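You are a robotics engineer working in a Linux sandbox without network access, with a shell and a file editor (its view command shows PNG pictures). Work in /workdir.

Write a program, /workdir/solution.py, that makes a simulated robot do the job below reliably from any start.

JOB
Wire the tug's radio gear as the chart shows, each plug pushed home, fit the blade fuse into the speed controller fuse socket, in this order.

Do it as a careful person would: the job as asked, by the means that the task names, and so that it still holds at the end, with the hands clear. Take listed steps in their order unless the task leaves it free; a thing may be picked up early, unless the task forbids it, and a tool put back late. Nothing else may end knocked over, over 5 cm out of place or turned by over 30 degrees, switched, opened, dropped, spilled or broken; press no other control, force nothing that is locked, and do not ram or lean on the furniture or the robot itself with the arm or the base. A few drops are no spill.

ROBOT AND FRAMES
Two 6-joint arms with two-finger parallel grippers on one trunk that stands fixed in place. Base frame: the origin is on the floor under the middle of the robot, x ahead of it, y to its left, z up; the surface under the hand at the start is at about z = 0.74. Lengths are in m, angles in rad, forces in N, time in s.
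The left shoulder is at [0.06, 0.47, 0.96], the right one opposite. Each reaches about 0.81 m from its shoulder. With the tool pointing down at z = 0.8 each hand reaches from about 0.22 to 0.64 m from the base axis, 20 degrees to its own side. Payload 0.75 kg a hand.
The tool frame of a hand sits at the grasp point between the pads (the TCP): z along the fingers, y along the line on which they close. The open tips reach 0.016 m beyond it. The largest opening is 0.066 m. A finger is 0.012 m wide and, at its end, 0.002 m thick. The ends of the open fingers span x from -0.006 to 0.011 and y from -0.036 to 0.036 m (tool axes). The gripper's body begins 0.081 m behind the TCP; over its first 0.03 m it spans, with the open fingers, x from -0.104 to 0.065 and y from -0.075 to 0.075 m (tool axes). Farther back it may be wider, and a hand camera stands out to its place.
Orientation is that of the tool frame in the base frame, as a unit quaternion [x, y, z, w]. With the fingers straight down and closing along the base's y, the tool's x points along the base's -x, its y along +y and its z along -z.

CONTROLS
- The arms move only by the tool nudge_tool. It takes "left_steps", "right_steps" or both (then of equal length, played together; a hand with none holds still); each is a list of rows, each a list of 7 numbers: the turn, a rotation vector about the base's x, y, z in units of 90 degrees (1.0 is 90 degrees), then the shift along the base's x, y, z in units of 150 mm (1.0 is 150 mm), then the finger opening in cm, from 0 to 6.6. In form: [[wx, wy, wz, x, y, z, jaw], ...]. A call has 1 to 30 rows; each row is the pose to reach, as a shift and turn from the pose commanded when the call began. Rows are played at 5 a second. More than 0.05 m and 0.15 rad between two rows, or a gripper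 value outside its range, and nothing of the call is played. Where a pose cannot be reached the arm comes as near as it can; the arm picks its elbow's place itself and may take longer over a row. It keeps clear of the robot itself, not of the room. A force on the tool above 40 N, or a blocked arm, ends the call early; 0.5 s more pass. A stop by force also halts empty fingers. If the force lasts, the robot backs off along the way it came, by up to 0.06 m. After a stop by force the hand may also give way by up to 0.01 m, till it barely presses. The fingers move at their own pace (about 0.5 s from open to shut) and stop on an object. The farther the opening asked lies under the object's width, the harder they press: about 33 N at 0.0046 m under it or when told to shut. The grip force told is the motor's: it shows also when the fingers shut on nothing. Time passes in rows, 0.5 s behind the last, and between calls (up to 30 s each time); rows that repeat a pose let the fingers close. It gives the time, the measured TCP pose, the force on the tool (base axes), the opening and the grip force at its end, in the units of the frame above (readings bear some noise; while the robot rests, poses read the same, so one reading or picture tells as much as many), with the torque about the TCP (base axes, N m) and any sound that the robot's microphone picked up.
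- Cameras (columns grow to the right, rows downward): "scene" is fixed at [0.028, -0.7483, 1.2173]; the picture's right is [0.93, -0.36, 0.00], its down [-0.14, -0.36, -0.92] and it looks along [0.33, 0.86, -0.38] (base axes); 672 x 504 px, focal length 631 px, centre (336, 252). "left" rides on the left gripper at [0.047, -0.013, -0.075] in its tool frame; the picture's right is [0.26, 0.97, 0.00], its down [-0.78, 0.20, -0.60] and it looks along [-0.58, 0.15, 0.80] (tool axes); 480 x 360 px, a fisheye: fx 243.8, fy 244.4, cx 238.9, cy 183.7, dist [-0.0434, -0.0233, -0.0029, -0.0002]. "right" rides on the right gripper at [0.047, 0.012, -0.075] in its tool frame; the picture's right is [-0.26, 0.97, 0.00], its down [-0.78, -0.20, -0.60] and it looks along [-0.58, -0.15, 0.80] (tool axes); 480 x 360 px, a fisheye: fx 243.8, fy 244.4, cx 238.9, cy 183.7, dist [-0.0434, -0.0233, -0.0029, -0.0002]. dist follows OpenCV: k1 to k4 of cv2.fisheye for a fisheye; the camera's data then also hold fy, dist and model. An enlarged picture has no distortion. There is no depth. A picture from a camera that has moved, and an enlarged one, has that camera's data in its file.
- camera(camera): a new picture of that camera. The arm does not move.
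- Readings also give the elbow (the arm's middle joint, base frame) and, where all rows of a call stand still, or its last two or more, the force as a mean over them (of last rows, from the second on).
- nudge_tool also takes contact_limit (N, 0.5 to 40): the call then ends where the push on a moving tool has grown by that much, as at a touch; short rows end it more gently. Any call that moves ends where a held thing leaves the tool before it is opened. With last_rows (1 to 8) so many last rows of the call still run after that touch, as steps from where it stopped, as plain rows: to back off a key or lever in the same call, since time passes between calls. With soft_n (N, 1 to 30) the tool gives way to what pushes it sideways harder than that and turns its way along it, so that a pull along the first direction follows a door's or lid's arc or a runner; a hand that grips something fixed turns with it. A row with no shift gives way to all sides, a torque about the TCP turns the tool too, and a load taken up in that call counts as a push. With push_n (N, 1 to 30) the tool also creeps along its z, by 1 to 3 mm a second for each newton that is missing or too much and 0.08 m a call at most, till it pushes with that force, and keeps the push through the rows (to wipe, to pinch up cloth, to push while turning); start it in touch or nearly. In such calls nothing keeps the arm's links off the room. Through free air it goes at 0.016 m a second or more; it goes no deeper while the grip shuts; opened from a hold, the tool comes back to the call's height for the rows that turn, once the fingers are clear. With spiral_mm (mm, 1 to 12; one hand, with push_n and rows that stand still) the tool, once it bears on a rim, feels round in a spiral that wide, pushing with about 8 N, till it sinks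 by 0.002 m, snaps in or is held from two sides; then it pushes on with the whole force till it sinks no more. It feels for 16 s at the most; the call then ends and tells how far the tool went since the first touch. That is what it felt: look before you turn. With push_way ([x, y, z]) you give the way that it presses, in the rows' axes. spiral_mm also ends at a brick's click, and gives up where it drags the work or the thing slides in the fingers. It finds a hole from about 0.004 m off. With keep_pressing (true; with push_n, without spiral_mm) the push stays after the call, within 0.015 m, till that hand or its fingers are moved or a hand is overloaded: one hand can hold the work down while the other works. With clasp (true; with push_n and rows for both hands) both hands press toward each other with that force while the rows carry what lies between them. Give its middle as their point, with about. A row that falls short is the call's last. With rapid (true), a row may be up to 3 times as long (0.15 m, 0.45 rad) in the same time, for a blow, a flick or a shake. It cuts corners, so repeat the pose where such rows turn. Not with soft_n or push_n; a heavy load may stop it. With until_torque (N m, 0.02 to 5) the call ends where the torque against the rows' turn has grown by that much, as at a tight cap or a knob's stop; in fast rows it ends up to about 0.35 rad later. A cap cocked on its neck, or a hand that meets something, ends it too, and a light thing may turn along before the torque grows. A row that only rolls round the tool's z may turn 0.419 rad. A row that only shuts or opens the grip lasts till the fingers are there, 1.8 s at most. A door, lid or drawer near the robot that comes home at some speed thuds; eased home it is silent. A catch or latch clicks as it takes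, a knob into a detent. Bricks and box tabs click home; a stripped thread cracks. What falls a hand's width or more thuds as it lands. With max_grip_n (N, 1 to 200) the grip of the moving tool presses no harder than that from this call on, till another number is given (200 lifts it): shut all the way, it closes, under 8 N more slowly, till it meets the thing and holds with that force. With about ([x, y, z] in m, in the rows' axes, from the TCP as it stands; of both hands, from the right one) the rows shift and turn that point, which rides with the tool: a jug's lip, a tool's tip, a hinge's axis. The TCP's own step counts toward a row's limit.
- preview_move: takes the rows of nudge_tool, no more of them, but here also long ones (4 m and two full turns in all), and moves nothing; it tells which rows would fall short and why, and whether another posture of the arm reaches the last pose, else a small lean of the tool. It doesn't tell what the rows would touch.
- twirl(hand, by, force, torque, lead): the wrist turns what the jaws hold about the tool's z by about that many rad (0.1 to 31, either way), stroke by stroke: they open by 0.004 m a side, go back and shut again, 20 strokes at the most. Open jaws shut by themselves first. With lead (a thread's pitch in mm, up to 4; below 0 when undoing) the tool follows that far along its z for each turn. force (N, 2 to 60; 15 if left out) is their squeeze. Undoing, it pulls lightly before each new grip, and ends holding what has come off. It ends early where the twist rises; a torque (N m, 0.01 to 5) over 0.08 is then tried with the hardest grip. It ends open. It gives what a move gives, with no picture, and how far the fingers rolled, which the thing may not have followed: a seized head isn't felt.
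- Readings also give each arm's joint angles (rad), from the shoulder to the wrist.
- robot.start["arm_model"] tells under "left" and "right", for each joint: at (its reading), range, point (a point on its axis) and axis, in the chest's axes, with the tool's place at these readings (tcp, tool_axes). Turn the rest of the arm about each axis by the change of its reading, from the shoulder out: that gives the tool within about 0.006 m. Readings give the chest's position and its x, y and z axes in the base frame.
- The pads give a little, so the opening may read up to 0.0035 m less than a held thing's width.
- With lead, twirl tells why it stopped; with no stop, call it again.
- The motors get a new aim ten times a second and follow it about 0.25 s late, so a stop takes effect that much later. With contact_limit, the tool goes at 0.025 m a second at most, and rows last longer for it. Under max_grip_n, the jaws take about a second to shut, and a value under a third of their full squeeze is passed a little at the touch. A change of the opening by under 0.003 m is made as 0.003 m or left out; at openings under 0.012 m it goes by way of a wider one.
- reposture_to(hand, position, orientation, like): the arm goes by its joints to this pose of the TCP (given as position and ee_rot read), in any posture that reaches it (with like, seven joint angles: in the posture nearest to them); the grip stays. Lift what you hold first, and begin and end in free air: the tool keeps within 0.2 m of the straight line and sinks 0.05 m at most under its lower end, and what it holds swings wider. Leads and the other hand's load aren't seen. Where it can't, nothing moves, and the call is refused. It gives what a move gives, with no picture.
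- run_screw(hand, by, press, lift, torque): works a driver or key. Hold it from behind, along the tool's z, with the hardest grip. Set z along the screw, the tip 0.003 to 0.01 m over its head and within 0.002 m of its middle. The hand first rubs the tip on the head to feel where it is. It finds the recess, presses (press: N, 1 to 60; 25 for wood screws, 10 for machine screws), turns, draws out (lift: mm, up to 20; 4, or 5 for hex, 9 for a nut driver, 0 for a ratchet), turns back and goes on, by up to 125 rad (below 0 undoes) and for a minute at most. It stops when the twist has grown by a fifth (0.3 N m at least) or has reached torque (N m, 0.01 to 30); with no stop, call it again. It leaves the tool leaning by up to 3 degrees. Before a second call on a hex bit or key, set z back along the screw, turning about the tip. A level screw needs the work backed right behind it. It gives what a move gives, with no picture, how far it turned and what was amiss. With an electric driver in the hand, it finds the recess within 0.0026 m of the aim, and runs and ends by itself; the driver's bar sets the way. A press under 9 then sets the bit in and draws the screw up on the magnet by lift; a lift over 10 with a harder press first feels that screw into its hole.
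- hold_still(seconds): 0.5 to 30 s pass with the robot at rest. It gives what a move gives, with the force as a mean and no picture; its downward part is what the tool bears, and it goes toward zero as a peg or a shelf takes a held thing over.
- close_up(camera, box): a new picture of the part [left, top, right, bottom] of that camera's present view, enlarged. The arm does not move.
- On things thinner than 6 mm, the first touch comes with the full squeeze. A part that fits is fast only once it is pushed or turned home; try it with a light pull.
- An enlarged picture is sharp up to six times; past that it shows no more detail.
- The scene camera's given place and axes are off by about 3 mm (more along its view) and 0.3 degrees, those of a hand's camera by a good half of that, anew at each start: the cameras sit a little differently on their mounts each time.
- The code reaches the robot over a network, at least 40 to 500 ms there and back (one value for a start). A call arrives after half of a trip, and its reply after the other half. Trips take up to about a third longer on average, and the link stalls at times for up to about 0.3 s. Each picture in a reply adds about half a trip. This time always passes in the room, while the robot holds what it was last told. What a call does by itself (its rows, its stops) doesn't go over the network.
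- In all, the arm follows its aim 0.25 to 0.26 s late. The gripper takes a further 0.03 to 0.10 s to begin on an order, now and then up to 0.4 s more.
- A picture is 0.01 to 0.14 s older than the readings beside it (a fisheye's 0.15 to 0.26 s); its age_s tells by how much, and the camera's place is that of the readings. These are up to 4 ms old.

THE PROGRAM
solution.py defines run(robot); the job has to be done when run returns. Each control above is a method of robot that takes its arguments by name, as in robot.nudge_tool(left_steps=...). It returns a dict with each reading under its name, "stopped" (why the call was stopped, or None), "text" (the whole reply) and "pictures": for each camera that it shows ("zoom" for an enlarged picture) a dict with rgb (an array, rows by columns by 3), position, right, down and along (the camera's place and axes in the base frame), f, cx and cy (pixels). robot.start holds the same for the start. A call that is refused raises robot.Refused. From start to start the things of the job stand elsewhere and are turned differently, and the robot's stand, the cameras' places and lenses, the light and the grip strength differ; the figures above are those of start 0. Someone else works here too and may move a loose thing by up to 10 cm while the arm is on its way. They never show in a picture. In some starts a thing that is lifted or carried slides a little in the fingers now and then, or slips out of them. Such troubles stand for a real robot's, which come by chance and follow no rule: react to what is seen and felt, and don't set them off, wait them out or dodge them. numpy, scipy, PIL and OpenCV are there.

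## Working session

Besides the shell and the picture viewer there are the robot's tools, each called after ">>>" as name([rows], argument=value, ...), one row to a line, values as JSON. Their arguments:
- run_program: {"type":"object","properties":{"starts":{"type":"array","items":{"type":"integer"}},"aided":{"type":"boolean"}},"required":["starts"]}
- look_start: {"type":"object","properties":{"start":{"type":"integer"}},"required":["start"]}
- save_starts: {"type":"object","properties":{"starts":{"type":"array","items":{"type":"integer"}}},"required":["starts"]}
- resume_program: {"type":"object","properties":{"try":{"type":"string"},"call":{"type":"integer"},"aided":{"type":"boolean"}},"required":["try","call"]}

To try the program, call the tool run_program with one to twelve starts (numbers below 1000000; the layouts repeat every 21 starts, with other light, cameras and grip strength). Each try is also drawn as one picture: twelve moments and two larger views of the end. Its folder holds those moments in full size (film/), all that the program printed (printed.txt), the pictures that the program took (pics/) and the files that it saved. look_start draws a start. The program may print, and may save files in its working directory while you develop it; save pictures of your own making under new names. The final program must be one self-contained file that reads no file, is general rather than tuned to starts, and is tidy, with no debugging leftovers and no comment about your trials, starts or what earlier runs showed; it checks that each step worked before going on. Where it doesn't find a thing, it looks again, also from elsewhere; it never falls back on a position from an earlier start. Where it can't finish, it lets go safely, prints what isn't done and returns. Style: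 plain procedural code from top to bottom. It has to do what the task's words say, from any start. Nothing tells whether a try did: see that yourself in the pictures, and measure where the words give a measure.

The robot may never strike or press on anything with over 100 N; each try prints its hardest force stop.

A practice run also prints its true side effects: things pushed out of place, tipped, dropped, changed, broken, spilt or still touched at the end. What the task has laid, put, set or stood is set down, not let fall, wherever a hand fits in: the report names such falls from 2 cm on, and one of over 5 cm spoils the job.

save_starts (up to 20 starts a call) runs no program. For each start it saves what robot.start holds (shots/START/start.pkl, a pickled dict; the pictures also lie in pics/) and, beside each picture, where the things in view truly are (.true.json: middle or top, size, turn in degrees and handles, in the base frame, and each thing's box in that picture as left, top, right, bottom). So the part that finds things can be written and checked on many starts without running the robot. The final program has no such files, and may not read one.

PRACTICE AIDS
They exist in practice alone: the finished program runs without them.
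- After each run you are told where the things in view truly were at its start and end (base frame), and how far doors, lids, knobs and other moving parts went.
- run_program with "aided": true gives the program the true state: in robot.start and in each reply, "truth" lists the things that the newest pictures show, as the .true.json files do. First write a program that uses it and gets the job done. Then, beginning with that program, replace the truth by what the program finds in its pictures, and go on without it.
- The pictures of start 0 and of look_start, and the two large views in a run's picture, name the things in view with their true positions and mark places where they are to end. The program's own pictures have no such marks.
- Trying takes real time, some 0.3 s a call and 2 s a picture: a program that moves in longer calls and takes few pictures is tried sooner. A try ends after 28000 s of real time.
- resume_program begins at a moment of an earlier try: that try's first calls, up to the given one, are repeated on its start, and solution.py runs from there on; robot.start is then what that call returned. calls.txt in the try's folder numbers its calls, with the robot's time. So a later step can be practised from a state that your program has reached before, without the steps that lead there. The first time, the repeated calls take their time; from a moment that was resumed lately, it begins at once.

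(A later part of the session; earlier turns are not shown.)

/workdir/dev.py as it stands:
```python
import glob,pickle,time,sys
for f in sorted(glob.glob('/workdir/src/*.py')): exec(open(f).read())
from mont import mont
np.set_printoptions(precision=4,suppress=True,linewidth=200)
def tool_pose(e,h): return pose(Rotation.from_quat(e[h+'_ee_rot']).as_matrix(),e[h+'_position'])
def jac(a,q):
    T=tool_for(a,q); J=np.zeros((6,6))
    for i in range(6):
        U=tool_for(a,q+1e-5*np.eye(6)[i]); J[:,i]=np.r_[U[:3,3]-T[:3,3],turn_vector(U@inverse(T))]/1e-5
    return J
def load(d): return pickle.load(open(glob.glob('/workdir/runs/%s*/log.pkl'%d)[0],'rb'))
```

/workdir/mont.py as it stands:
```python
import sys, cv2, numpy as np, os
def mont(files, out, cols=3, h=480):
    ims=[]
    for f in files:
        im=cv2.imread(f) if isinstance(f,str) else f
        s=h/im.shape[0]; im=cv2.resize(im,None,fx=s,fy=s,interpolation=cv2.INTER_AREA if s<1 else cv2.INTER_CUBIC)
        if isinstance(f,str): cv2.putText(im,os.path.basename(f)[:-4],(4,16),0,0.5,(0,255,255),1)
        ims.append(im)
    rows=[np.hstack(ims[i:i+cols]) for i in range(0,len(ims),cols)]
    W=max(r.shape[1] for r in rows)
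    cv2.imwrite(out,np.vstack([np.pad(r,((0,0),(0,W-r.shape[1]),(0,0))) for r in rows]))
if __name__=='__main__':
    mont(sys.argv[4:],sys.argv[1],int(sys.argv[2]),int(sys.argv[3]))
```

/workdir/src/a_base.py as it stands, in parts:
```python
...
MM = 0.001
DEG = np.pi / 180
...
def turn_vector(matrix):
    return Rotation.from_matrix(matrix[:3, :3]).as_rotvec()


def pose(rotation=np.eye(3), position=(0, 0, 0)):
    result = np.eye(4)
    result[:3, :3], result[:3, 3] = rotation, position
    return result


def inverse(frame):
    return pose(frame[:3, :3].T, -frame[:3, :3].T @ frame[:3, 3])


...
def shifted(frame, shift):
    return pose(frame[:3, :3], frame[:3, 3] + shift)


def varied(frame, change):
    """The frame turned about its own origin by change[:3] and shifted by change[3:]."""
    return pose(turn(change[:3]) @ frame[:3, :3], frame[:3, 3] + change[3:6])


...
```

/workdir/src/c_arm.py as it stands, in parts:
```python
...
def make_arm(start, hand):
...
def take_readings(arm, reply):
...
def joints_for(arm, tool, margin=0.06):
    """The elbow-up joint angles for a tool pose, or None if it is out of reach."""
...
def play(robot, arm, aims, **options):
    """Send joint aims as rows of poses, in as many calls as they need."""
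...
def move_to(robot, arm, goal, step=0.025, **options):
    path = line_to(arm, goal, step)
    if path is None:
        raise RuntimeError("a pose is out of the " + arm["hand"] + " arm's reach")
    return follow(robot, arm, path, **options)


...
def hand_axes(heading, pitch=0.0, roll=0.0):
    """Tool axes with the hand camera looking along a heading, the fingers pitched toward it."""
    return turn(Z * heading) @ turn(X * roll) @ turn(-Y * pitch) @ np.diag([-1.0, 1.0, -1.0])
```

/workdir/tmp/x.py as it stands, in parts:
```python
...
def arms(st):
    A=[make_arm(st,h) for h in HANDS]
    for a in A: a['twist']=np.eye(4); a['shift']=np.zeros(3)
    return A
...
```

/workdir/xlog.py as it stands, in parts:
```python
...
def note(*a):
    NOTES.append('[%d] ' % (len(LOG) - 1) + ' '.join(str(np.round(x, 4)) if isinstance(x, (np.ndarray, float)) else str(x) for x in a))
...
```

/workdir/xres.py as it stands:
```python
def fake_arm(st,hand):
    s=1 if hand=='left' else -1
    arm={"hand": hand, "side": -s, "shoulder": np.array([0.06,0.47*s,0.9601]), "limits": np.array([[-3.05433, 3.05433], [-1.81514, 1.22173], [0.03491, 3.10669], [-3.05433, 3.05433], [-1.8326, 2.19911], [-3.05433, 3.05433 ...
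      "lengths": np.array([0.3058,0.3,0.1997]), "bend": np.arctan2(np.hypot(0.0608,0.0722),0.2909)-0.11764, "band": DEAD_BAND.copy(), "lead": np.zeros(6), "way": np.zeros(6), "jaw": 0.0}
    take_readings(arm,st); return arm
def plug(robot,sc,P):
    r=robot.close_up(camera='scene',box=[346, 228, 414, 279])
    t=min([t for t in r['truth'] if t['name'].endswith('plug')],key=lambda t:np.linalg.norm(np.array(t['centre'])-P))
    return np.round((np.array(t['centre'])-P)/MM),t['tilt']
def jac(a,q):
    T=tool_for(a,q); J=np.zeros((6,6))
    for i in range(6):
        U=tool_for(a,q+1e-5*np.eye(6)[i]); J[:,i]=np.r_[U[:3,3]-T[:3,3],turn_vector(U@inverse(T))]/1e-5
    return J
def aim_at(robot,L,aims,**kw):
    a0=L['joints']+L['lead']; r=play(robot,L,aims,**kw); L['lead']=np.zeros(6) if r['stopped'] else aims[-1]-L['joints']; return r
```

```bash
cd /workdir && ./last
```

```text
runs/015_start0
[1] x  0.2 [ 0  0  0 -2  0  0] [0.  0.  0.1] [1.0, -1.0, -1.4] [-0.04, 0.03, 0.06]
[2] x  0.4 [ 0  0  0 -2  0  0] [0.1 0.  0.2] [1.3, -1.5, -1.2] [-0.04, 0.02, 0.03]
[3] x  0.6 [ 0  0  0 -2  0  0] [0.1 0.  0.4] [1.4, -2.3, -2.4] [-0.03, 0.0, 0.04]
[4] x  0.8 [ 0  0  0 -2  0  0] [0.1 0.  0.5] [2.2, -1.2, -0.9] [-0.02, 0.02, 0.04]
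[5] x  1.0 [ 0 -2 -2 -2  0  0] [0.2 0.  0.7] [-2.4, 1.8, -0.8] [-0.03, 0.03, 0.02]
[6] x  1.2 [ 0 -2 -2 -2  0  0] [ 0.4 -0.2  1. ] [-2.0, 1.9, -1.9] [-0.05, 0.0, 0.0]
[7] x  1.4 [ 0 -2 -4 -2  0  0] [ 0.7 -0.3  1.2] [-2.0, 0.9, -0.8] [-0.07, -0.02, 0.02]
[8] x  1.6 [ 0 -2 -4 -2  0  0] [ 0.7 -0.3  1.3] [-0.6, 0.4, -0.5] [-0.04, 0.0, 0.01]
[9] x  1.8 [-1 -2 -4 -2  0  0] [ 0.9 -0.4  1.4] [-0.9, 0.9, 0.0] [-0.06, -0.02, 0.04]
[10] x  2.0 [-1 -2 -4 -2  0  0] [ 1.1 -0.4  1.5] [-0.1, 0.3, -1.1] [-0.01, 0.01, 0.05]
[11] x  2.2 [-1 -2 -6 -2  0 -2] [ 1.4 -0.6  1.8] [-1.0, 1.0, -1.3] [0.01, -0.05, 0.0]
[12] x  2.4 [-1 -2 -6 -2  0 -2] [ 1.6 -0.6  2. ] [-2.1, 0.7, -1.3] [-0.04, -0.06, -0.03]
[13] x  2.6 [-1 -2 -6 -2  0 -6] [ 2.2 -0.4  2.2] [-4.5, 3.7, -0.2] [-0.12, -0.16, -0.08]
[14] x  2.8 [-3 -2 -7 -2  0 -6] [ 2.5 -0.4  2.4] [-1.9, 1.4, -1.2] [-0.1, -0.14, -0.07]
[15] x  2.6 [-3 -2 -7 -2  0 -6] [ 2.7 -0.4  2.6] [-1.6, 1.5, -1.7] [-0.11, -0.04, -0.04]
[16] x  2.4 [-3 -2 -7  0  0 -6] [ 2.7 -0.6  2.6] [0.3, -0.7, 0.1] [0.05, 0.03, 0.05]
[17] x  2.2 [-3 -2 -7  0  0 -6] [ 2.8 -0.5  2.6] [0.2, -1.8, -0.3] [0.06, 0.02, 0.07]
[18] x  2.0 [-3 -2 -7  0  0 -6] [ 2.8 -0.4  2.6] [0.5, -0.8, -1.4] [0.06, 0.05, 0.03]
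[19] x  1.8 [-3 -2 -7  0  0 -4] [ 2.7 -0.3  2.5] [2.9, -2.5, 0.1] [0.09, 0.07, 0.06]
[20] x  1.6 [-3 -2 -6 -2  0 -4] [ 2.6 -0.2  2.4] [2.0, -1.1, -0.2] [0.08, 0.04, 0.02]
[21] x  1.4 [-3 -2 -6 -2  0 -4] [ 2.4 -0.1  2.4] [2.1, -2.4, -1.5] [0.05, 0.09, 0.06]
[22] x  1.2 [-3 -2 -6 -2  0 -4] [ 2.3 -0.1  2.3] [1.6, -1.7, -0.5] [0.01, 0.07, 0.01]
[23] x  1.0 [-3 -2 -6 -2  0 -4] [ 2.3 -0.1  2.1] [2.1, -2.2, -0.1] [0.04, 0.03, 0.03]
[24] x  0.8 [-3 -2 -6 -2  0 -4] [ 2.3 -0.1  2.1] [1.2, -1.1, -1.0] [0.03, 0.03, 0.03]
[25] x  0.6 [-3 -2 -4 -2  0 -4] [ 2.2 -0.1  2. ] [0.9, -1.1, -0.2] [0.01, 0.06, 0.05]
[26] x  0.4 [-3 -2 -4 -2  0 -4] [2.1 0.  1.9] [3.2, -3.3, -0.3] [0.0, 0.07, 0.0]
[27] x  0.2 [-3 -4 -4 -2  0 -4] [1.9 0.2 1.9] [2.8, -2.5, -0.6] [0.02, 0.08, 0.03]
[28] x  0.0 [-3 -4 -2 -2  0 -4] [1.7 0.3 2. ] [1.7, -2.8, -0.6] [0.0, 0.05, 0.01]
[29] x -0.2 [-3 -4 -2 -2  0  0] [1.5 0.3 1.9] [3.9, -2.8, -0.9] [0.02, 0.08, 0.04]
[30] x -0.4 [-1 -4 -2 -2  0  0] [1.2 0.3 1.9] [3.1, -2.6, -1.7] [-0.02, 0.06, 0.07]
[31] x -0.6 [-1 -4  0 -2  0  0] [0.9 0.4 1.8] [1.8, -1.4, -1.0] [-0.02, 0.06, 0.08]
[32] x -0.8 [-1 -4  0 -2 -2  1] [0.7 0.5 1.7] [3.8, -3.5, -1.2] [0.03, 0.07, 0.07]
[33] x -1.0 [-1 -4  1 -2 -2  1] [0.5 0.5 1.6] [2.6, -2.0, -1.0] [0.03, 0.12, 0.09]
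[34] x -1.2 [-1 -4  1 -4 -2  1] [0.4 0.5 1.3] [2.7, -2.3, -1.0] [0.05, 0.12, 0.04]
[35] x -1.4 [-1 -4  1 -4 -2  3] [0.3 0.5 1.2] [3.6, -2.6, -0.3] [0.07, 0.1, 0.05]
[36] x -1.6 [ 0 -5  3 -4 -2  5] [0.1 0.6 1.1] [4.9, -3.6, -1.0] [0.1, 0.16, 0.14]
[37] x -1.8 [ 0 -5  3 -4 -2  5] [-0.4  0.8  1.1] [4.1, -3.3, -0.3] [0.1, 0.11, 0.11]
[38] x -2.0 [ 0 -5  5 -4 -2  5] [-0.7  0.8  1. ] [3.1, -2.1, -0.4] [0.08, 0.09, 0.1]
[39] x -1.8 [ 0 -5  5 -4 -2  5] [-0.8  0.8  1. ] [2.4, -2.2, -1.9] [0.05, 0.07, 0.08]
[40] x -1.6 [ 0 -5  5 -5 -2  5] [-1.1  0.7  1.3] [2.7, -1.1, -1.7] [-0.02, 0.04, 0.0]
[41] x -1.4 [ 0 -5  5 -5 -2  5] [-1.2  0.6  1.3] [1.2, -1.6, -1.1] [-0.01, -0.03, 0.0]
[42] x -1.2 [ 2 -5  5 -5 -2  5] [-1.2  0.5  1.5] [-0.9, 1.1, -2.0] [-0.12, -0.04, -0.04]
[43] x -1.0 [ 2 -5  5 -5 -2  5] [-1.1  0.3  1.6] [-0.3, 1.4, -1.0] [-0.1, -0.07, 0.0]
[44] x -0.8 [ 2 -5  5 -5 -2  5] [-1.   0.2  1.8] [-1.4, -0.2, -0.7] [0.03, 0.04, 0.08]
[45] x -0.6 [ 2 -5  5 -5 -2  5] [-1.   0.1  1.7] [-0.5, -0.7, -0.5] [0.0, 0.02, 0.0]
[46] x -0.4 [ 2 -5  3 -5 -2  5] [-0.8  0.   1.9] [0.3, 1.1, -0.5] [-0.03, -0.02, 0.02]
[47] x -0.2 [ 2 -5  3 -5 -2  5] [-0.7 -0.1  2. ] [-0.9, 1.3, -0.3] [0.01, 0.0, 0.02]
[48] x -0.0 [ 2 -5  3 -5 -2  5] [-0.6 -0.1  2.1] [-1.3, 1.3, -0.5] [-0.03, -0.03, -0.03]
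real 61 s
```

```bash
cd /workdir && cat > x3.py <<'E'
def main(robot):
    st=robot.start; L=fake_arm(st,'left'); T0=L['tool'].copy(); rng=np.random.default_rng(0)
    B=np.array([3.5,20,9,4,4,4])*1e-3
    plans={'A':[s*a for a,s in zip(np.linspace(1.5,0.6,10),[1,-1]*5) for _ in (0,1)],
           'B':[s*a for a,s in zip(np.linspace(2.4,0.6,16),[1,-1]*8)],
           'C':[s*a for a,s in zip(np.linspace(1.8,0.8,10),[1,-1]*5)],
           'D':[s*a for a,s in zip(np.linspace(1.45,0.85,6),[1,-1]*3) for _ in (0,1)]}
    for name,amps in plans.items():
        E=[]
        for k in range(9):
            T=shifted(T0,rng.uniform(-3,3,3)*MM); q=joints_for(L,T)
            r=play(robot,L,[q+B*a for a in amps]+[q,q])
            e=(L['tool']-T)[:3,3]/MM; E.append(e)
        E=np.array(E[1:]); note(name,'mean',E.mean(0),'rms',np.sqrt((E**2).mean(0)),'max',abs(E).max(0),r['left_ft_force'])
        p=L['tool'][:3,3].copy(); r=robot.hold_still(seconds=5); take_readings(L,r); note('creep',(L['tool'][:3,3]-p)/MM)
E
./mk xres.py x3.py
```

```text
(no output)
```

>>> resume_program(try="007_start0", call=22)

```text
start 0: the program ran to its end; ended at 233 s after 58 calls; force stops 0; side effects: rg red lead a is still touched; picture: runs/016_start0/film.png
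truly, at the start (base frame, m): red lead middle [0.445, 0.166, 0.743]; red plug middle [0.407, 0.292, 0.747], turned 14.0 degrees; red plug middle [0.483, 0.04, 0.747], turned -3.0 degrees; yellow lead middle [0.265, 0.017, 0.743]; yellow plug middle [0.269, 0.199, 0.747], turned -8.0 degrees; yellow plug middle [0.261, -0.164, 0.747], turned -5.0 degrees; blue lead middle [0.448, -0.134, 0.743]; blue plug middle [0.421, 0.013, 0.746], turned -169.0 degrees; blue plug middle [0.474, -0.28, 0.746], turned 10.0 degrees; green lead middle [0.304, -0.076, 0.743]; green plug middle [0.282, 0.101, 0.746], turned 7.0 degrees; green plug middle [0.327, -0.254, 0.746], turned -172.0 degrees; blade fuse middle [0.345, 0.21, 0.744], turned 31.0 degrees; propeller nozzle middle [0.315, -0.41, 0.758], turned -90.0 degrees; new propeller middle [0.455, -0.4, 0.757], turned -90.0 degrees
truly, at the end (base frame, m): red lead middle [0.404, 0.114, 0.755]; red plug middle [0.446, 0.179, 0.783], turned 111.0 degrees; red plug middle [0.479, 0.023, 0.748], turned 60.0 degrees; yellow lead middle [0.265, 0.017, 0.743]; yellow plug middle [0.269, 0.199, 0.747], turned -8.0 degrees; yellow plug middle [0.261, -0.164, 0.747], turned -5.0 degrees; blue lead middle [0.448, -0.134, 0.743]; blue plug middle [0.421, 0.013, 0.746], turned -169.0 degrees; blue plug middle [0.474, -0.28, 0.746], turned 10.0 degrees; green lead middle [0.304, -0.076, 0.743]; green plug middle [0.282, 0.101, 0.746], turned 7.0 degrees; green plug middle [0.327, -0.254, 0.746], turned -172.0 degrees; blade fuse middle [0.345, 0.21, 0.744], turned 31.0 degrees; wiring chart middle [0.754, 0.063, 0.873], turned -87.0 degrees; propeller nozzle middle [0.315, -0.41, 0.758], turned -90.0 degrees; spinner nut middle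 [0.285, -0.54, 0.752], turned -90.0 degrees
```

```bash
cd /workdir && ./last
```

```text
runs/016_start0
[18] A mean [ 0.052  -0.0868  0.0103] rms [1.3115 0.6735 1.8568] max [2.4983 0.9791 3.7699] [0.0, 0.7, -1.6]
[19] creep [ 0.2 -0.3  0.3]
[37] B mean [ 0.1039 -0.0246  0.1537] rms [0.8191 0.4803 0.7844] max [1.4041 1.0335 1.6486] [-0.2, 2.1, -1.4]
[38] creep [ 0.1 -0.2  0.2]
[47] C mean [-0.1631  0.1121 -0.0198] rms [0.723  0.9058 1.2575] max [1.2727 1.3787 1.8907] [-5.4, 3.5, -1.1]
[48] creep [ 0.9 -0.8  0.8]
[57] D mean [ 0.1627  0.3119 -0.0361] rms [0.5034 1.8473 0.567 ] max [0.7355 2.9931 0.7032] [-2.2, 3.1, -2.4]
[58] creep [ 0.2 -0.8  0.8]
real 177 s
```

```bash
cd /workdir && cat > tmp/t.py <<'E'
from dev import *
A=load('007'); B=load('016')
a=make_arm(A[0],'left'); take_readings(a,B[0]); cmd=a['tool'].copy()
for e in B[1:]:
    if e['name']=='nudge_tool':
        rows=e['kw']['left_steps']; r=np.array(rows[-1]); cmd=varied(cmd,np.r_[r[:3]*np.pi/2,r[3:6]*0.15])
        if rows[-1]!=rows[-2] or len(rows)==20: continue
    take_readings(a,e); q=a['joints']; aim=joints_for(a,cmd,-1)
    print(e['n'],np.round((aim-q)*1e3,1),np.round((cmd-a['tool'])[:3,3]*1e3,1),np.round(turn_vector(cmd@inverse(a['tool']))*1e3,1),e['left_ft_force'],e['left_torque'])
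E
./py tmp/t.py
```

```text
19 [ 0.3 -0.4  3.   0.3 -3.6  2.9] [-0.6  0.  -0.5] [-2.3  0.3  1.6] [-0.8, -0.2, -1.4] [-0.05, -0.01, -0.03]
38 [ 2.3  5.9 -0.5 -2.7  0.5  5. ] [-1.  -0.1 -2.6] [3.9 2.6 0.7] [-1.5, 1.0, -1.3] [-0.12, -0.13, -0.08]
48 [-0.1  1.8  3.5 -3.3 -7.   6.2] [-0.2  0.1 -1.5] [-2.4 -1.3  1.6] [1.1, -0.6, -1.8] [-0.02, -0.01, 0.01]
58 [ 1.9  1.9 -0.8 -1.  -2.4  5.2] [-0.2 -1.1 -0.6] [-2.4 -1.   1.6] [-0.8, 1.5, -1.9] [-0.09, -0.05, -0.04]
```

```bash
cd /workdir && sed -i 's/if rows\[-1\]!=rows\[-2\] or len(rows)==20: continue/if not np.allclose(rows[-1],rows[-2]): continue/' tmp/t.py && ./py tmp/t.py
```

```text
1 [ -0.4 -11.7  -6.1  -6.3  -5.3  12.8] [ 4.4 -3.4  7.6] [-17.5 -19.    6.6] [-2.3, 1.3, -3.5] [0.17, 0.03, 0.02]
2 [ 1.3  0.8 -0.3 -1.2 -3.1 10.8] [ 0.  -1.  -0.2] [-5.3 -2.1  7.2] [-1.5, 2.1, -2.0] [-0.22, -0.1, -0.1]
3 [-1.1 -9.4 -7.1 -7.3 -1.9 14.6] [ 4.4 -2.5  6.7] [-14.  -17.    9.3] [-1.5, -0.1, -4.4] [0.11, -0.02, -0.01]
4 [ 1.3  3.8 -1.6 -0.2 -3.   4.2] [-0.1 -1.  -1.3] [-2.3 -0.   1.6] [-1.4, 2.6, -1.1] [-0.2, -0.08, -0.04]
5 [ -1.3 -12.4  -5.2  -8.   -3.7  15. ] [ 4.5 -2.5  7.7] [-15.8 -19.    8.9] [-1.5, 0.2, -5.2] [0.08, 0.01, 0.0]
6 [ 0.3  0.4 -0.3  0.8 -0.8  5.8] [-0.  -0.3 -0.1] [-3.  -0.1  5.6] [-0.6, 0.8, -3.4] [-0.2, -0.13, -0.12]
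7 [-3.4 -9.6 -7.3 -4.2 -5.3  2.2] [ 5.2 -2.5  6.8] [-14.4 -17.    1. ] [-3.5, 2.4, -4.6] [-0.12, -0.1, -0.04]
8 [-0.5  2.  -0.8  0.5 -2.4  3.7] [ 0.3 -0.2 -0.7] [-2.6 -0.1  3.6] [-0.9, 0.2, -1.8] [-0.13, -0.08, -0.1]
9 [ -2.8 -10.3  -7.7  -5.5  -2.1   5.2] [ 5.  -2.2  7.2] [-12.9 -17.    3.4] [-2.6, 1.6, -4.0] [0.03, 0.06, 0.06]
10 [-0.7  1.9 -0.9 -2.4 -2.9  7.8] [ 0.7 -0.1 -0.5] [-3.  -2.1  5.6] [-0.9, 0.0, -1.4] [-0.08, -0.01, 0.02]
11 [-0.4 -4.8 -5.2 -3.1  0.8  8.4] [ 2.4 -1.5  3.8] [-7.4 -8.7  6.4] [2.6, -2.2, -2.4] [0.24, 0.14, 0.1]
12 [ 1.5  6.8  1.2 -0.4  1.6  4.6] [-1.7  0.9 -3.6] [5.5 6.2 3.1] [0.7, -0.7, -1.3] [-0.13, -0.14, -0.18]
13 [ -3.6 -12.9  -5.3  -1.6  -5.8  -0. ] [ 4.8 -2.6  7.7] [-16.5 -16.6   0.7] [1.0, -1.4, -5.1] [0.19, 0.16, 0.11]
14 [-1.2  0.1 -0.8 -0.7 -1.7  3.6] [ 0.8 -0.   0.2] [-2.6 -1.7  3.6] [-0.3, 0.4, -2.7] [-0.26, -0.08, -0.07]
15 [-1.3 -9.  -6.4 -6.9 -7.6 13. ] [ 4.7 -3.2  6.4] [-17.6 -18.6   6.6] [0.2, -1.7, -3.8] [0.26, 0.09, 0.03]
16 [ 0.4  3.5 -3.1 -1.2 -2.8  1.8] [ 0.7 -1.  -0.7] [-2.  -1.7 -0.4] [0.6, 0.5, -1.6] [-0.29, -0.08, 0.0]
17 [ -1.3 -12.3  -4.4  -6.3  -2.   11.5] [ 3.9 -2.1  7.4] [-13.6 -16.7   7.3] [-0.9, -1.2, -4.6] [0.27, 0.09, 0.09]
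18 [ 0.4 -0.2  1.3  1.1 -2.2  2.1] [-0.4 -0.3 -0.2] [-2.3  0.3  1.6] [0.0, 0.7, -1.6] [-0.05, -0.04, -0.04]
19 [ 0.3 -0.4  3.   0.3 -3.6  2.9] [-0.6  0.  -0.5] [-2.3  0.3  1.6] [-0.8, -0.2, -1.4] [-0.05, -0.01, -0.03]
21 [ 1.8  3.1 -0.5 -4.8 -1.7 12.1] [-0.1 -0.5 -1.1] [-1.  -1.7  5.9] [0.0, 1.4, -1.8] [-0.14, 0.0, 0.04]
23 [ 0.8  2.7  3.2 -1.1 -2.2  2.7] [-1.2  0.6 -2. ] [1.9 2.6 0.4] [-0.6, -0.1, -1.4] [-0.19, -0.15, -0.11]
25 [ 0.7  2.6  3.1 -1.4 -1.4  6.8] [-1.1  0.7 -2. ] [1.2 2.6 4.3] [2.9, -3.1, 0.2] [0.02, 0.03, 0.07]
27 [ 0.6  3.6  2.3  3.2 -2.8  1.4] [-1.3  0.1 -2.4] [-0.4  4.6  2. ] [3.2, -4.8, -0.9] [0.27, 0.08, 0.09]
29 [ 0.1  4.1 -0.5  4.5 -0.5  1.2] [-0.8 -0.  -1.9] [-0.7  4.5  4. ] [3.5, -4.0, -1.1] [0.18, 0.1, 0.07]
31 [ 2.1  1.9  4.1 -0.2 -3.   7.5] [-1.7  0.  -1.9] [-0.7  2.6  4. ] [4.9, -2.6, -1.4] [0.21, 0.05, 0.0]
33 [ 1.1  2.5  1.6  4.5 -1.6 -3.6] [-1.4 -0.2 -1.7] [ 0.2  4.6 -1.9] [7.0, -6.1, -1.3] [0.22, 0.16, 0.06]
35 [ 0.9  2.  -0.2 -5.1  0.3  9. ] [ 0.   0.2 -0.7] [ 1.3 -1.4  4.2] [-1.4, 3.4, -1.4] [-0.27, -0.07, -0.03]
37 [ 3.   5.5  0.  -5.6 -0.6  6.1] [-0.9 -0.3 -2.4] [ 4.2  0.7 -1.3] [-0.2, 2.1, -1.4] [-0.16, -0.21, -0.12]
38 [ 2.3  5.9 -0.5 -2.7  0.5  5. ] [-1.  -0.1 -2.6] [3.9 2.6 0.7] [-1.5, 1.0, -1.3] [-0.12, -0.13, -0.08]
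39 [ 0.8  2.  -0.7  1.   2.9  5.8] [-0.6  0.2 -0.9] [0.9 2.5 6.3] [0.9, -1.9, -0.2] [0.02, 0.01, 0.01]
40 [ 0.8  1.4 -3.5  0.5  0.1  2.1] [ 0.6 -1.1  0.3] [-2.4 -1.4  1.6] [-2.1, 1.8, -2.1] [-0.18, -0.13, -0.13]
41 [ 2.  -0.9  0.   4.1 -1.9 -1. ] [-0.7 -1.4  0.3] [-4.   0.7 -0.7] [4.6, -4.2, -2.4] [0.18, 0.15, 0.14]
42 [ 1.1  2.1  0.9  1.6 -0.6  4.4] [-0.9 -0.1 -1.3] [-0.7  2.6  4. ] [1.3, 0.5, 0.2] [0.03, 0.02, 0.02]
43 [ 1.8 -2.   2.  -4.3 -1.9 11.4] [-0.2 -0.5  0.6] [-3.  -3.4  5.5] [1.8, -1.1, -3.0] [-0.18, -0.15, -0.11]
44 [ 0.3  0.8 -1.5 -0.4 -1.   4.7] [ 0.4 -0.6  0.1] [-2.7 -1.4  3.6] [-0.3, 0.7, -1.8] [-0.15, -0.11, -0.07]
45 [-0.4  1.1 -0.6 -3.8 -3.3  7.1] [ 0.8 -0.3 -0.1] [-2.7 -3.4  3.5] [0.3, 0.7, -1.3] [-0.05, -0.08, -0.08]
46 [ 0.6  0.3 -5.5  3.6  1.4  1. ] [ 0.9 -1.6  1.2] [-4.7 -1.4  3.2] [2.3, -3.4, -1.1] [0.16, 0.14, 0.16]
47 [-0.1  3.  -2.4 -0.8 -2.7  3. ] [ 0.7 -0.7 -0.7] [-2.4 -1.3  1.6] [-5.4, 3.5, -1.1] [-0.1, -0.09, -0.09]
48 [-0.1  1.8  3.5 -3.3 -7.   6.2] [-0.2  0.1 -1.5] [-2.4 -1.3  1.6] [1.1, -0.6, -1.8] [-0.02, -0.01, 0.01]
49 [-3.6  1.2 -2.2  3.3 -0.8 -0.1] [ 1.3  0.6 -0.1] [-3.1  0.6  5.6] [1.0, -2.3, -2.8] [-0.08, -0.12, -0.05]
50 [ 0.5  2.6 -4.8  5.2 -5.2 -0.9] [ 0.9 -2.4 -0. ] [-8.3 -1.4  0.6] [-4.6, 5.3, -1.1] [-0.2, -0.15, -0.14]
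51 [-0.9  2.5 -2.1 -1.4  2.6  7.9] [ 0.4  0.6 -0.6] [0.5 0.6 8.2] [5.0, -6.0, -1.4] [0.28, 0.09, 0.03]
52 [-0.6 -1.4  2.1  3.2 -3.2  3.6] [-0.3 -0.1  0. ] [-5.   0.5  5.2] [2.6, -1.4, -2.8] [-0.22, -0.12, -0.13]
53 [ 1.2 -0.1 -2.6  2.2 -0.7  3.3] [ 0.3 -1.4  0.7] [-4.7 -1.4  3.2] [2.4, -2.4, -2.4] [0.02, 0.1, 0.08]
54 [-0.7 -1.6  2.9 -1.5 -2.9  7.1] [-0.   0.4  0.1] [-3.1 -1.4  5.5] [3.2, -3.8, -1.7] [0.22, 0.11, -0.04]
55 [ 2.6  1.  -1.4 -7.2 -1.8 16.5] [ 0.4 -1.2  0.2] [-3.4 -5.4  7.4] [2.3, -2.9, -2.5] [0.21, 0.03, 0.04]
56 [ 1.8  1.5 -0.4 -1.4 -1.8  9.3] [-0.3 -0.8 -0.5] [-3.1 -1.1  5.5] [1.1, -0.4, -2.0] [-0.11, -0.09, -0.06]
57 [ 2.9  0.8 -1.7 -1.4 -3.   6.3] [-0.  -1.9  0.2] [-4.4 -3.   1.2] [-2.2, 3.1, -2.4] [-0.23, -0.1, -0.06]
58 [ 1.9  1.9 -0.8 -1.  -2.4  5.2] [-0.2 -1.1 -0.6] [-2.4 -1.   1.6] [-0.8, 1.5, -1.9] [-0.09, -0.05, -0.04]
```

```bash
cd /workdir && cat > tmp/t.py <<'E'
from dev import *
import json
col={'red':(0,0,220),'yellow':(0,200,220),'blue':(220,80,0),'green':(0,150,0)}
ims=[]
for s in range(21):
    T={}
    for c in ('scene','left','right'):
        for t in json.load(open(f'shots/{s}/pics/000_{c}.true.json')): T[(t['name'],tuple(t['centre']))]=t
    T=list(T.values())
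    sock=[t for t in T if 'socket' in t['name']]; noz=[t for t in T if 'nozzle' in t['name']]
    yo=sock[0]['centre'][1]-0.035 if sock else noz[0]['centre'][1]+0.41 if noz else 0
    im=np.full((230,470,3),235,np.uint8); P=lambda p:(int(235-p[1]*500),int(230-(p[0]-0.17)*500))
    for a,b in ((.22,.27),(.1525,.2075),(0,.135),(-.17,-.035),(-.26,-.21)): cv2.rectangle(im,P((0.515,a+yo)),P((0.57,b+yo)),(90,90,90),-1)
    cv2.rectangle(im,P((0.43,0.195+yo)),P((0.45,0.225+yo)),(0,0,0),1); cv2.line(im,P((0.17,0)),P((0.6,0)),(180,180,180))
    for t in T:
        n=t['name'].split()
        if n[-1]=='lead':
            c=np.array(t['corners'])[:,:2]; c=c[np.argsort(c[:,1])]; cv2.polylines(im,[np.array([P(p) for p in c])],False,col[n[0]],1)
            for u in T:
                if u['name']==n[0]+' plug':
                    m=np.array(u['centre'][:2]); e=c[np.argmin(np.linalg.norm(c-m,axis=1))]; cv2.line(im,P(e+(m-e)*0.3),P(m+(m-e)*0.7),col[n[0]],6)
        elif n[-1]=='fuse': cv2.circle(im,P(t['centre']),8,(0,120,255),-1)
        elif n[-1] not in ('plug','socket'): cv2.circle(im,P(t['centre']),8,(120,120,120),1)
    cam=json.load(open(f'shots/{s}/pics/000_scene.json'))['position']
    cv2.putText(im,f'{s} yo={yo:.2f} cam {np.round(cam,2)}',(3,14),0,0.45,(0,0,0),1); cv2.rectangle(im,(0,0),(469,229),(0,0,0)); ims.append(im)
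mont(ims,'tmp/m.png',4,230)
E
./py tmp/t.py
```

```text
Traceback (most recent call last):
  File "/workdir/tmp/t.py", line 8, in <module>
    for t in json.load(open(f'shots/{s}/pics/000_{c}.true.json')): T[(t['name'],tuple(t['centre']))]=t
                                                                      ~^^^^^^^^
TypeError: string indices must be integers, not 'str'
```

View /workdir/tmp/m.png

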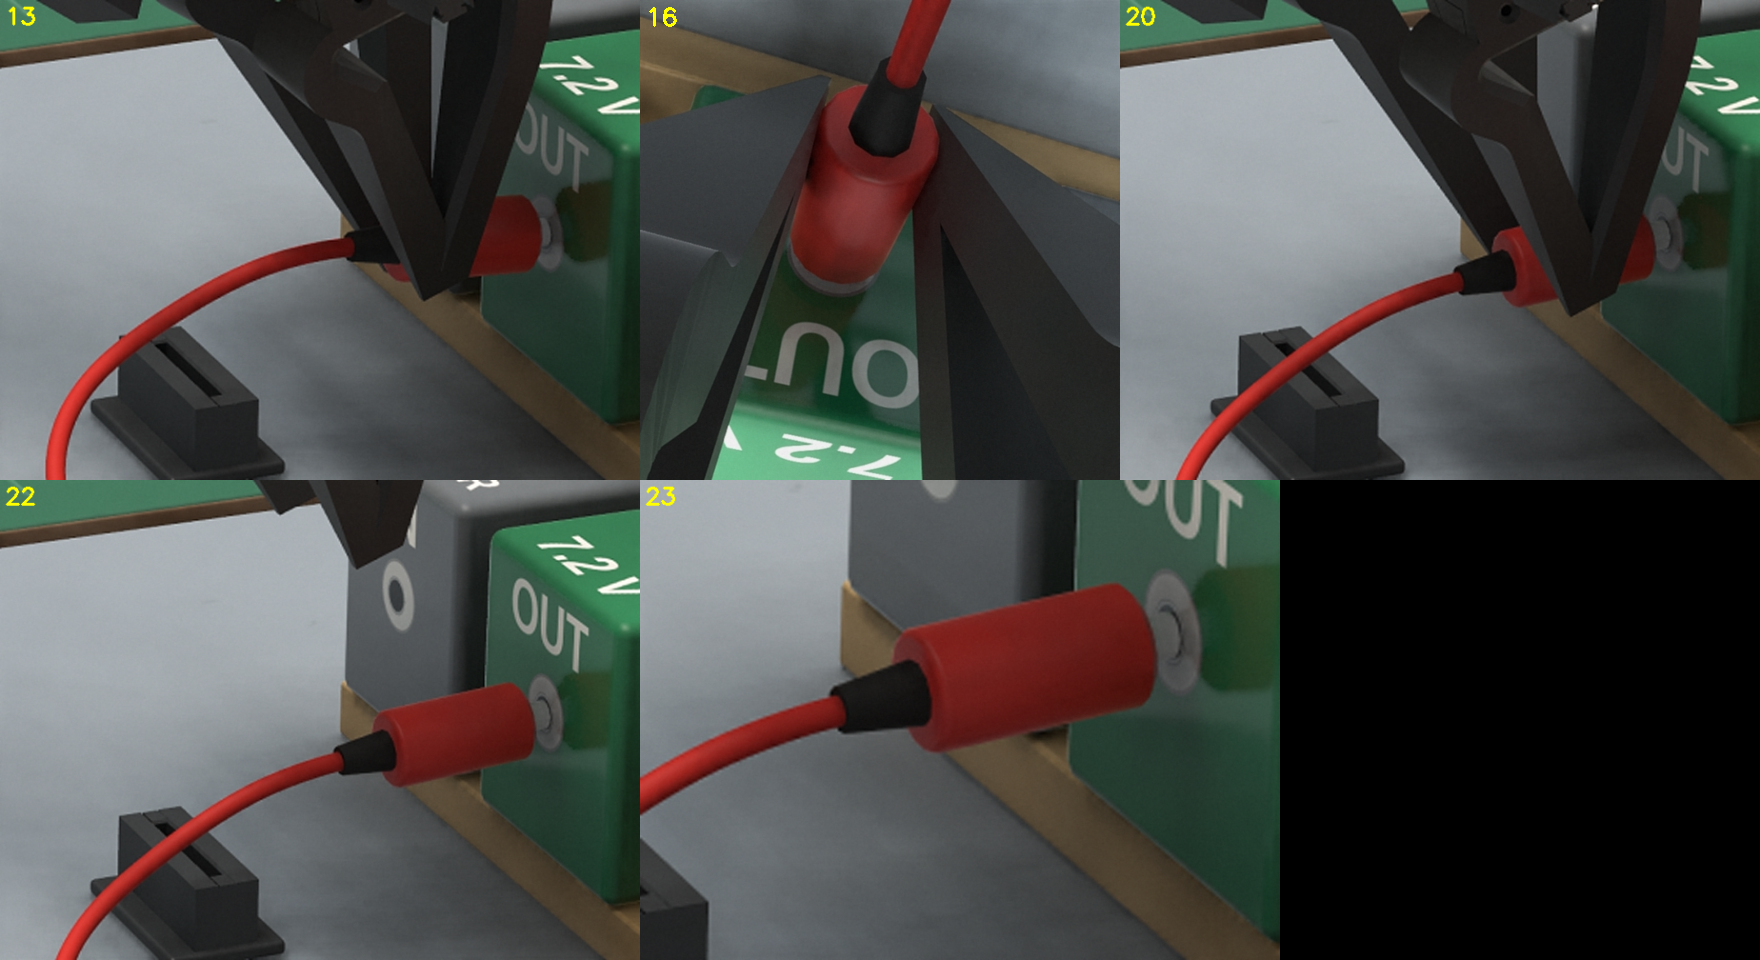

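```bash
cd /workdir && sed -i "s/true.json')): T/true.json'))['things']: T/" tmp/t.py && ./py tmp/t.py
```

```text
(no output)
```

View /workdir/tmp/m.png

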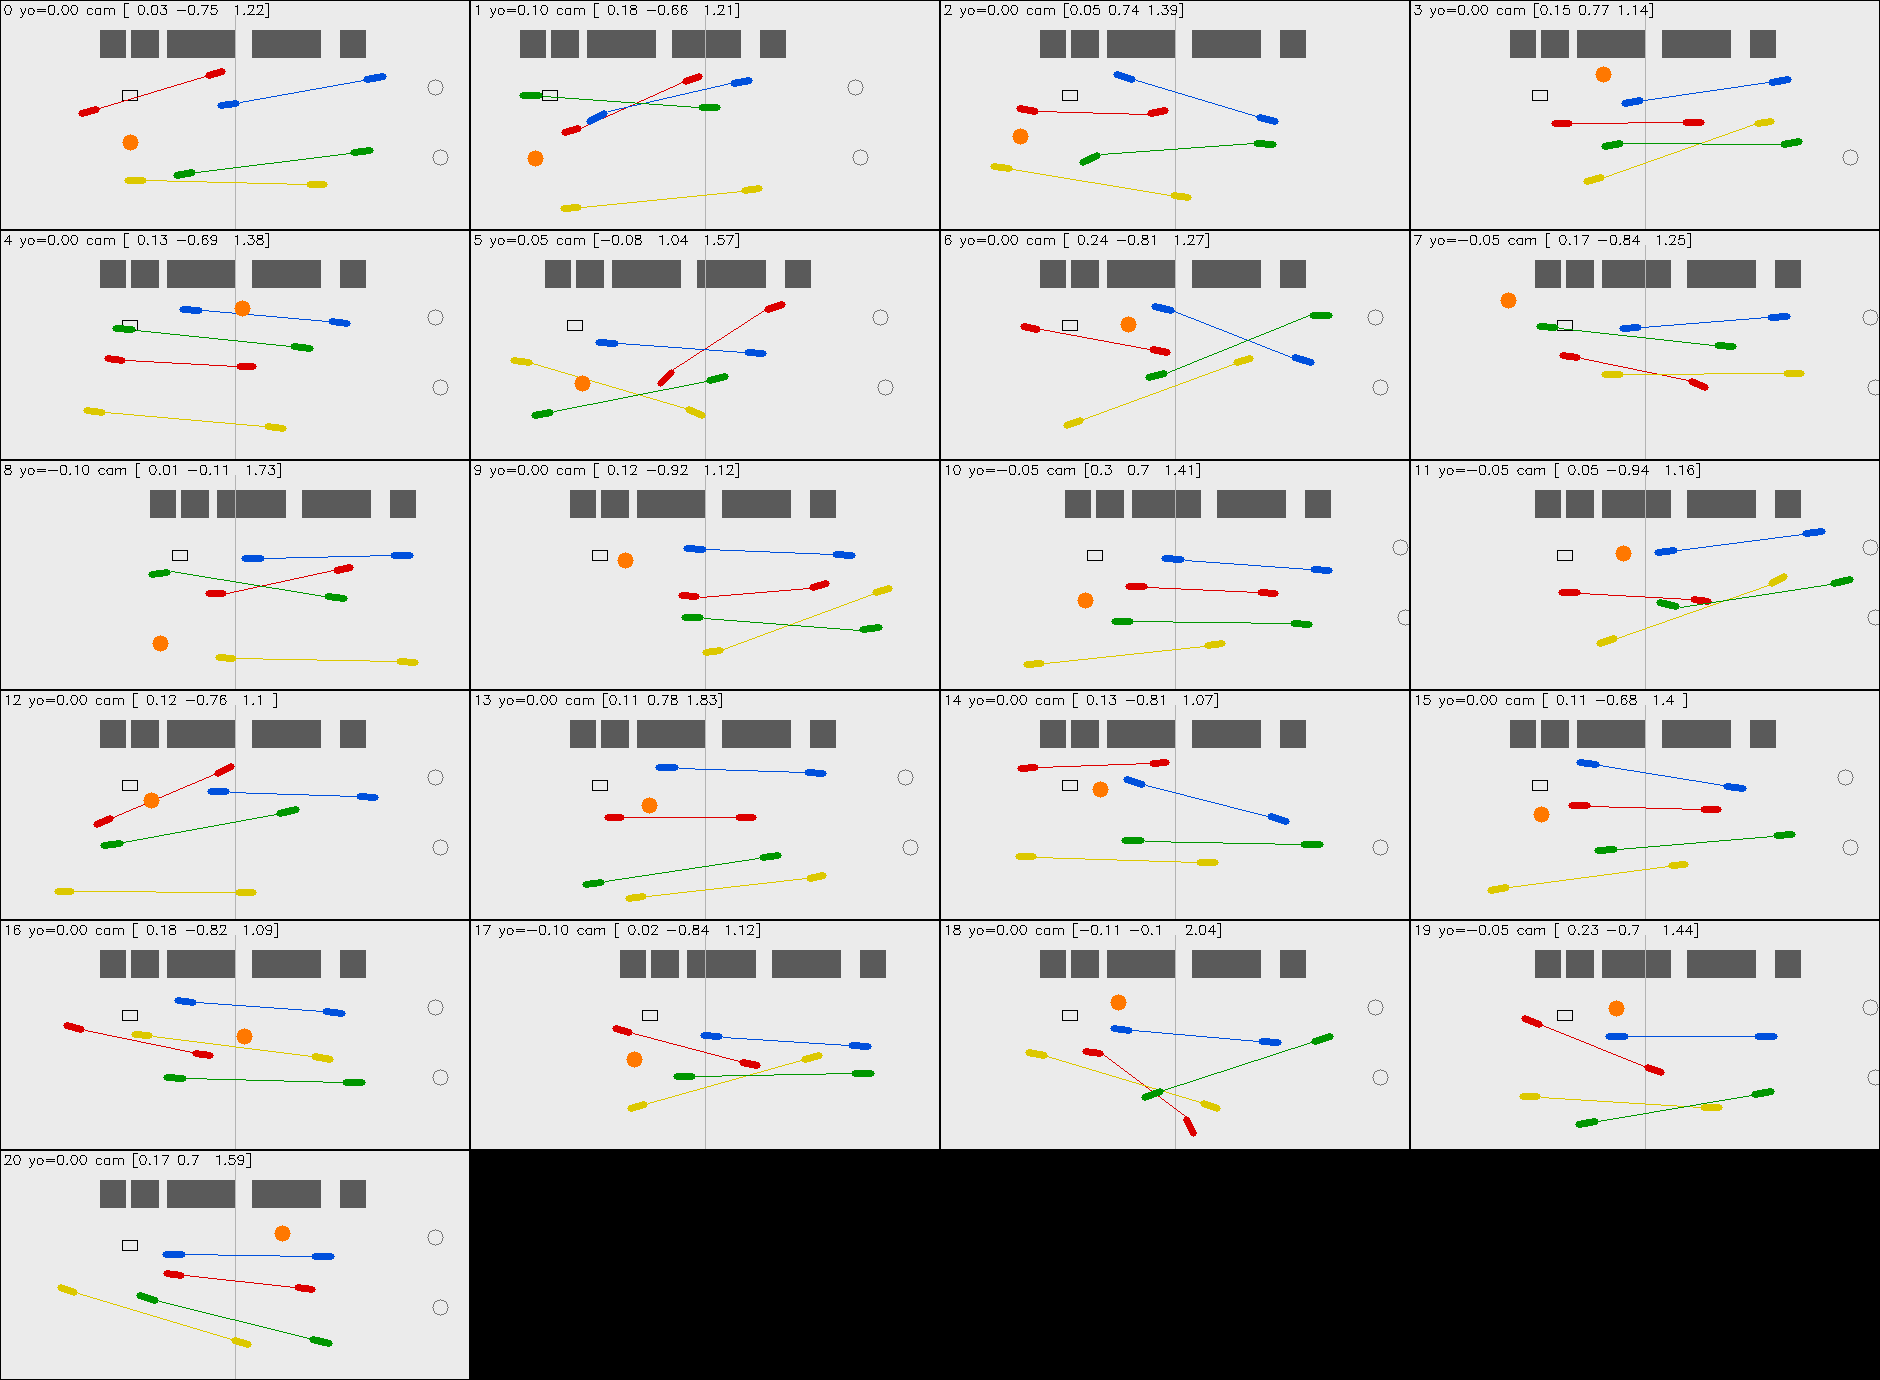

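```bash
cd /workdir && cat > x4.py <<'E'
def main(robot):
    st=robot.start; A=arms(st)
    for a in A:
        s=-a['side']
        move_to(robot,a,pose(hand_axes(0,6*DEG),[0.26,0.21*s,1.08]),step=0.045)
    for a in A:
        s=-a['side']; h=a['hand']
        robot.camera(camera=h)
        robot.close_up(camera=h,box=[70,20,250,200]); robot.close_up(camera=h,box=[230,20,410,200])
        move_to(robot,a,pose(hand_axes(0,10*DEG),[0.42,0.15*s,0.95]),step=0.045)
        robot.camera(camera=h); robot.close_up(camera=h,box=[110,30,370,260])
        move_to(robot,a,pose(hand_axes(0,6*DEG),[0.26,0.25*s,1.08]),step=0.045)
E
./mk x4.py
```

```text
(no output)
```

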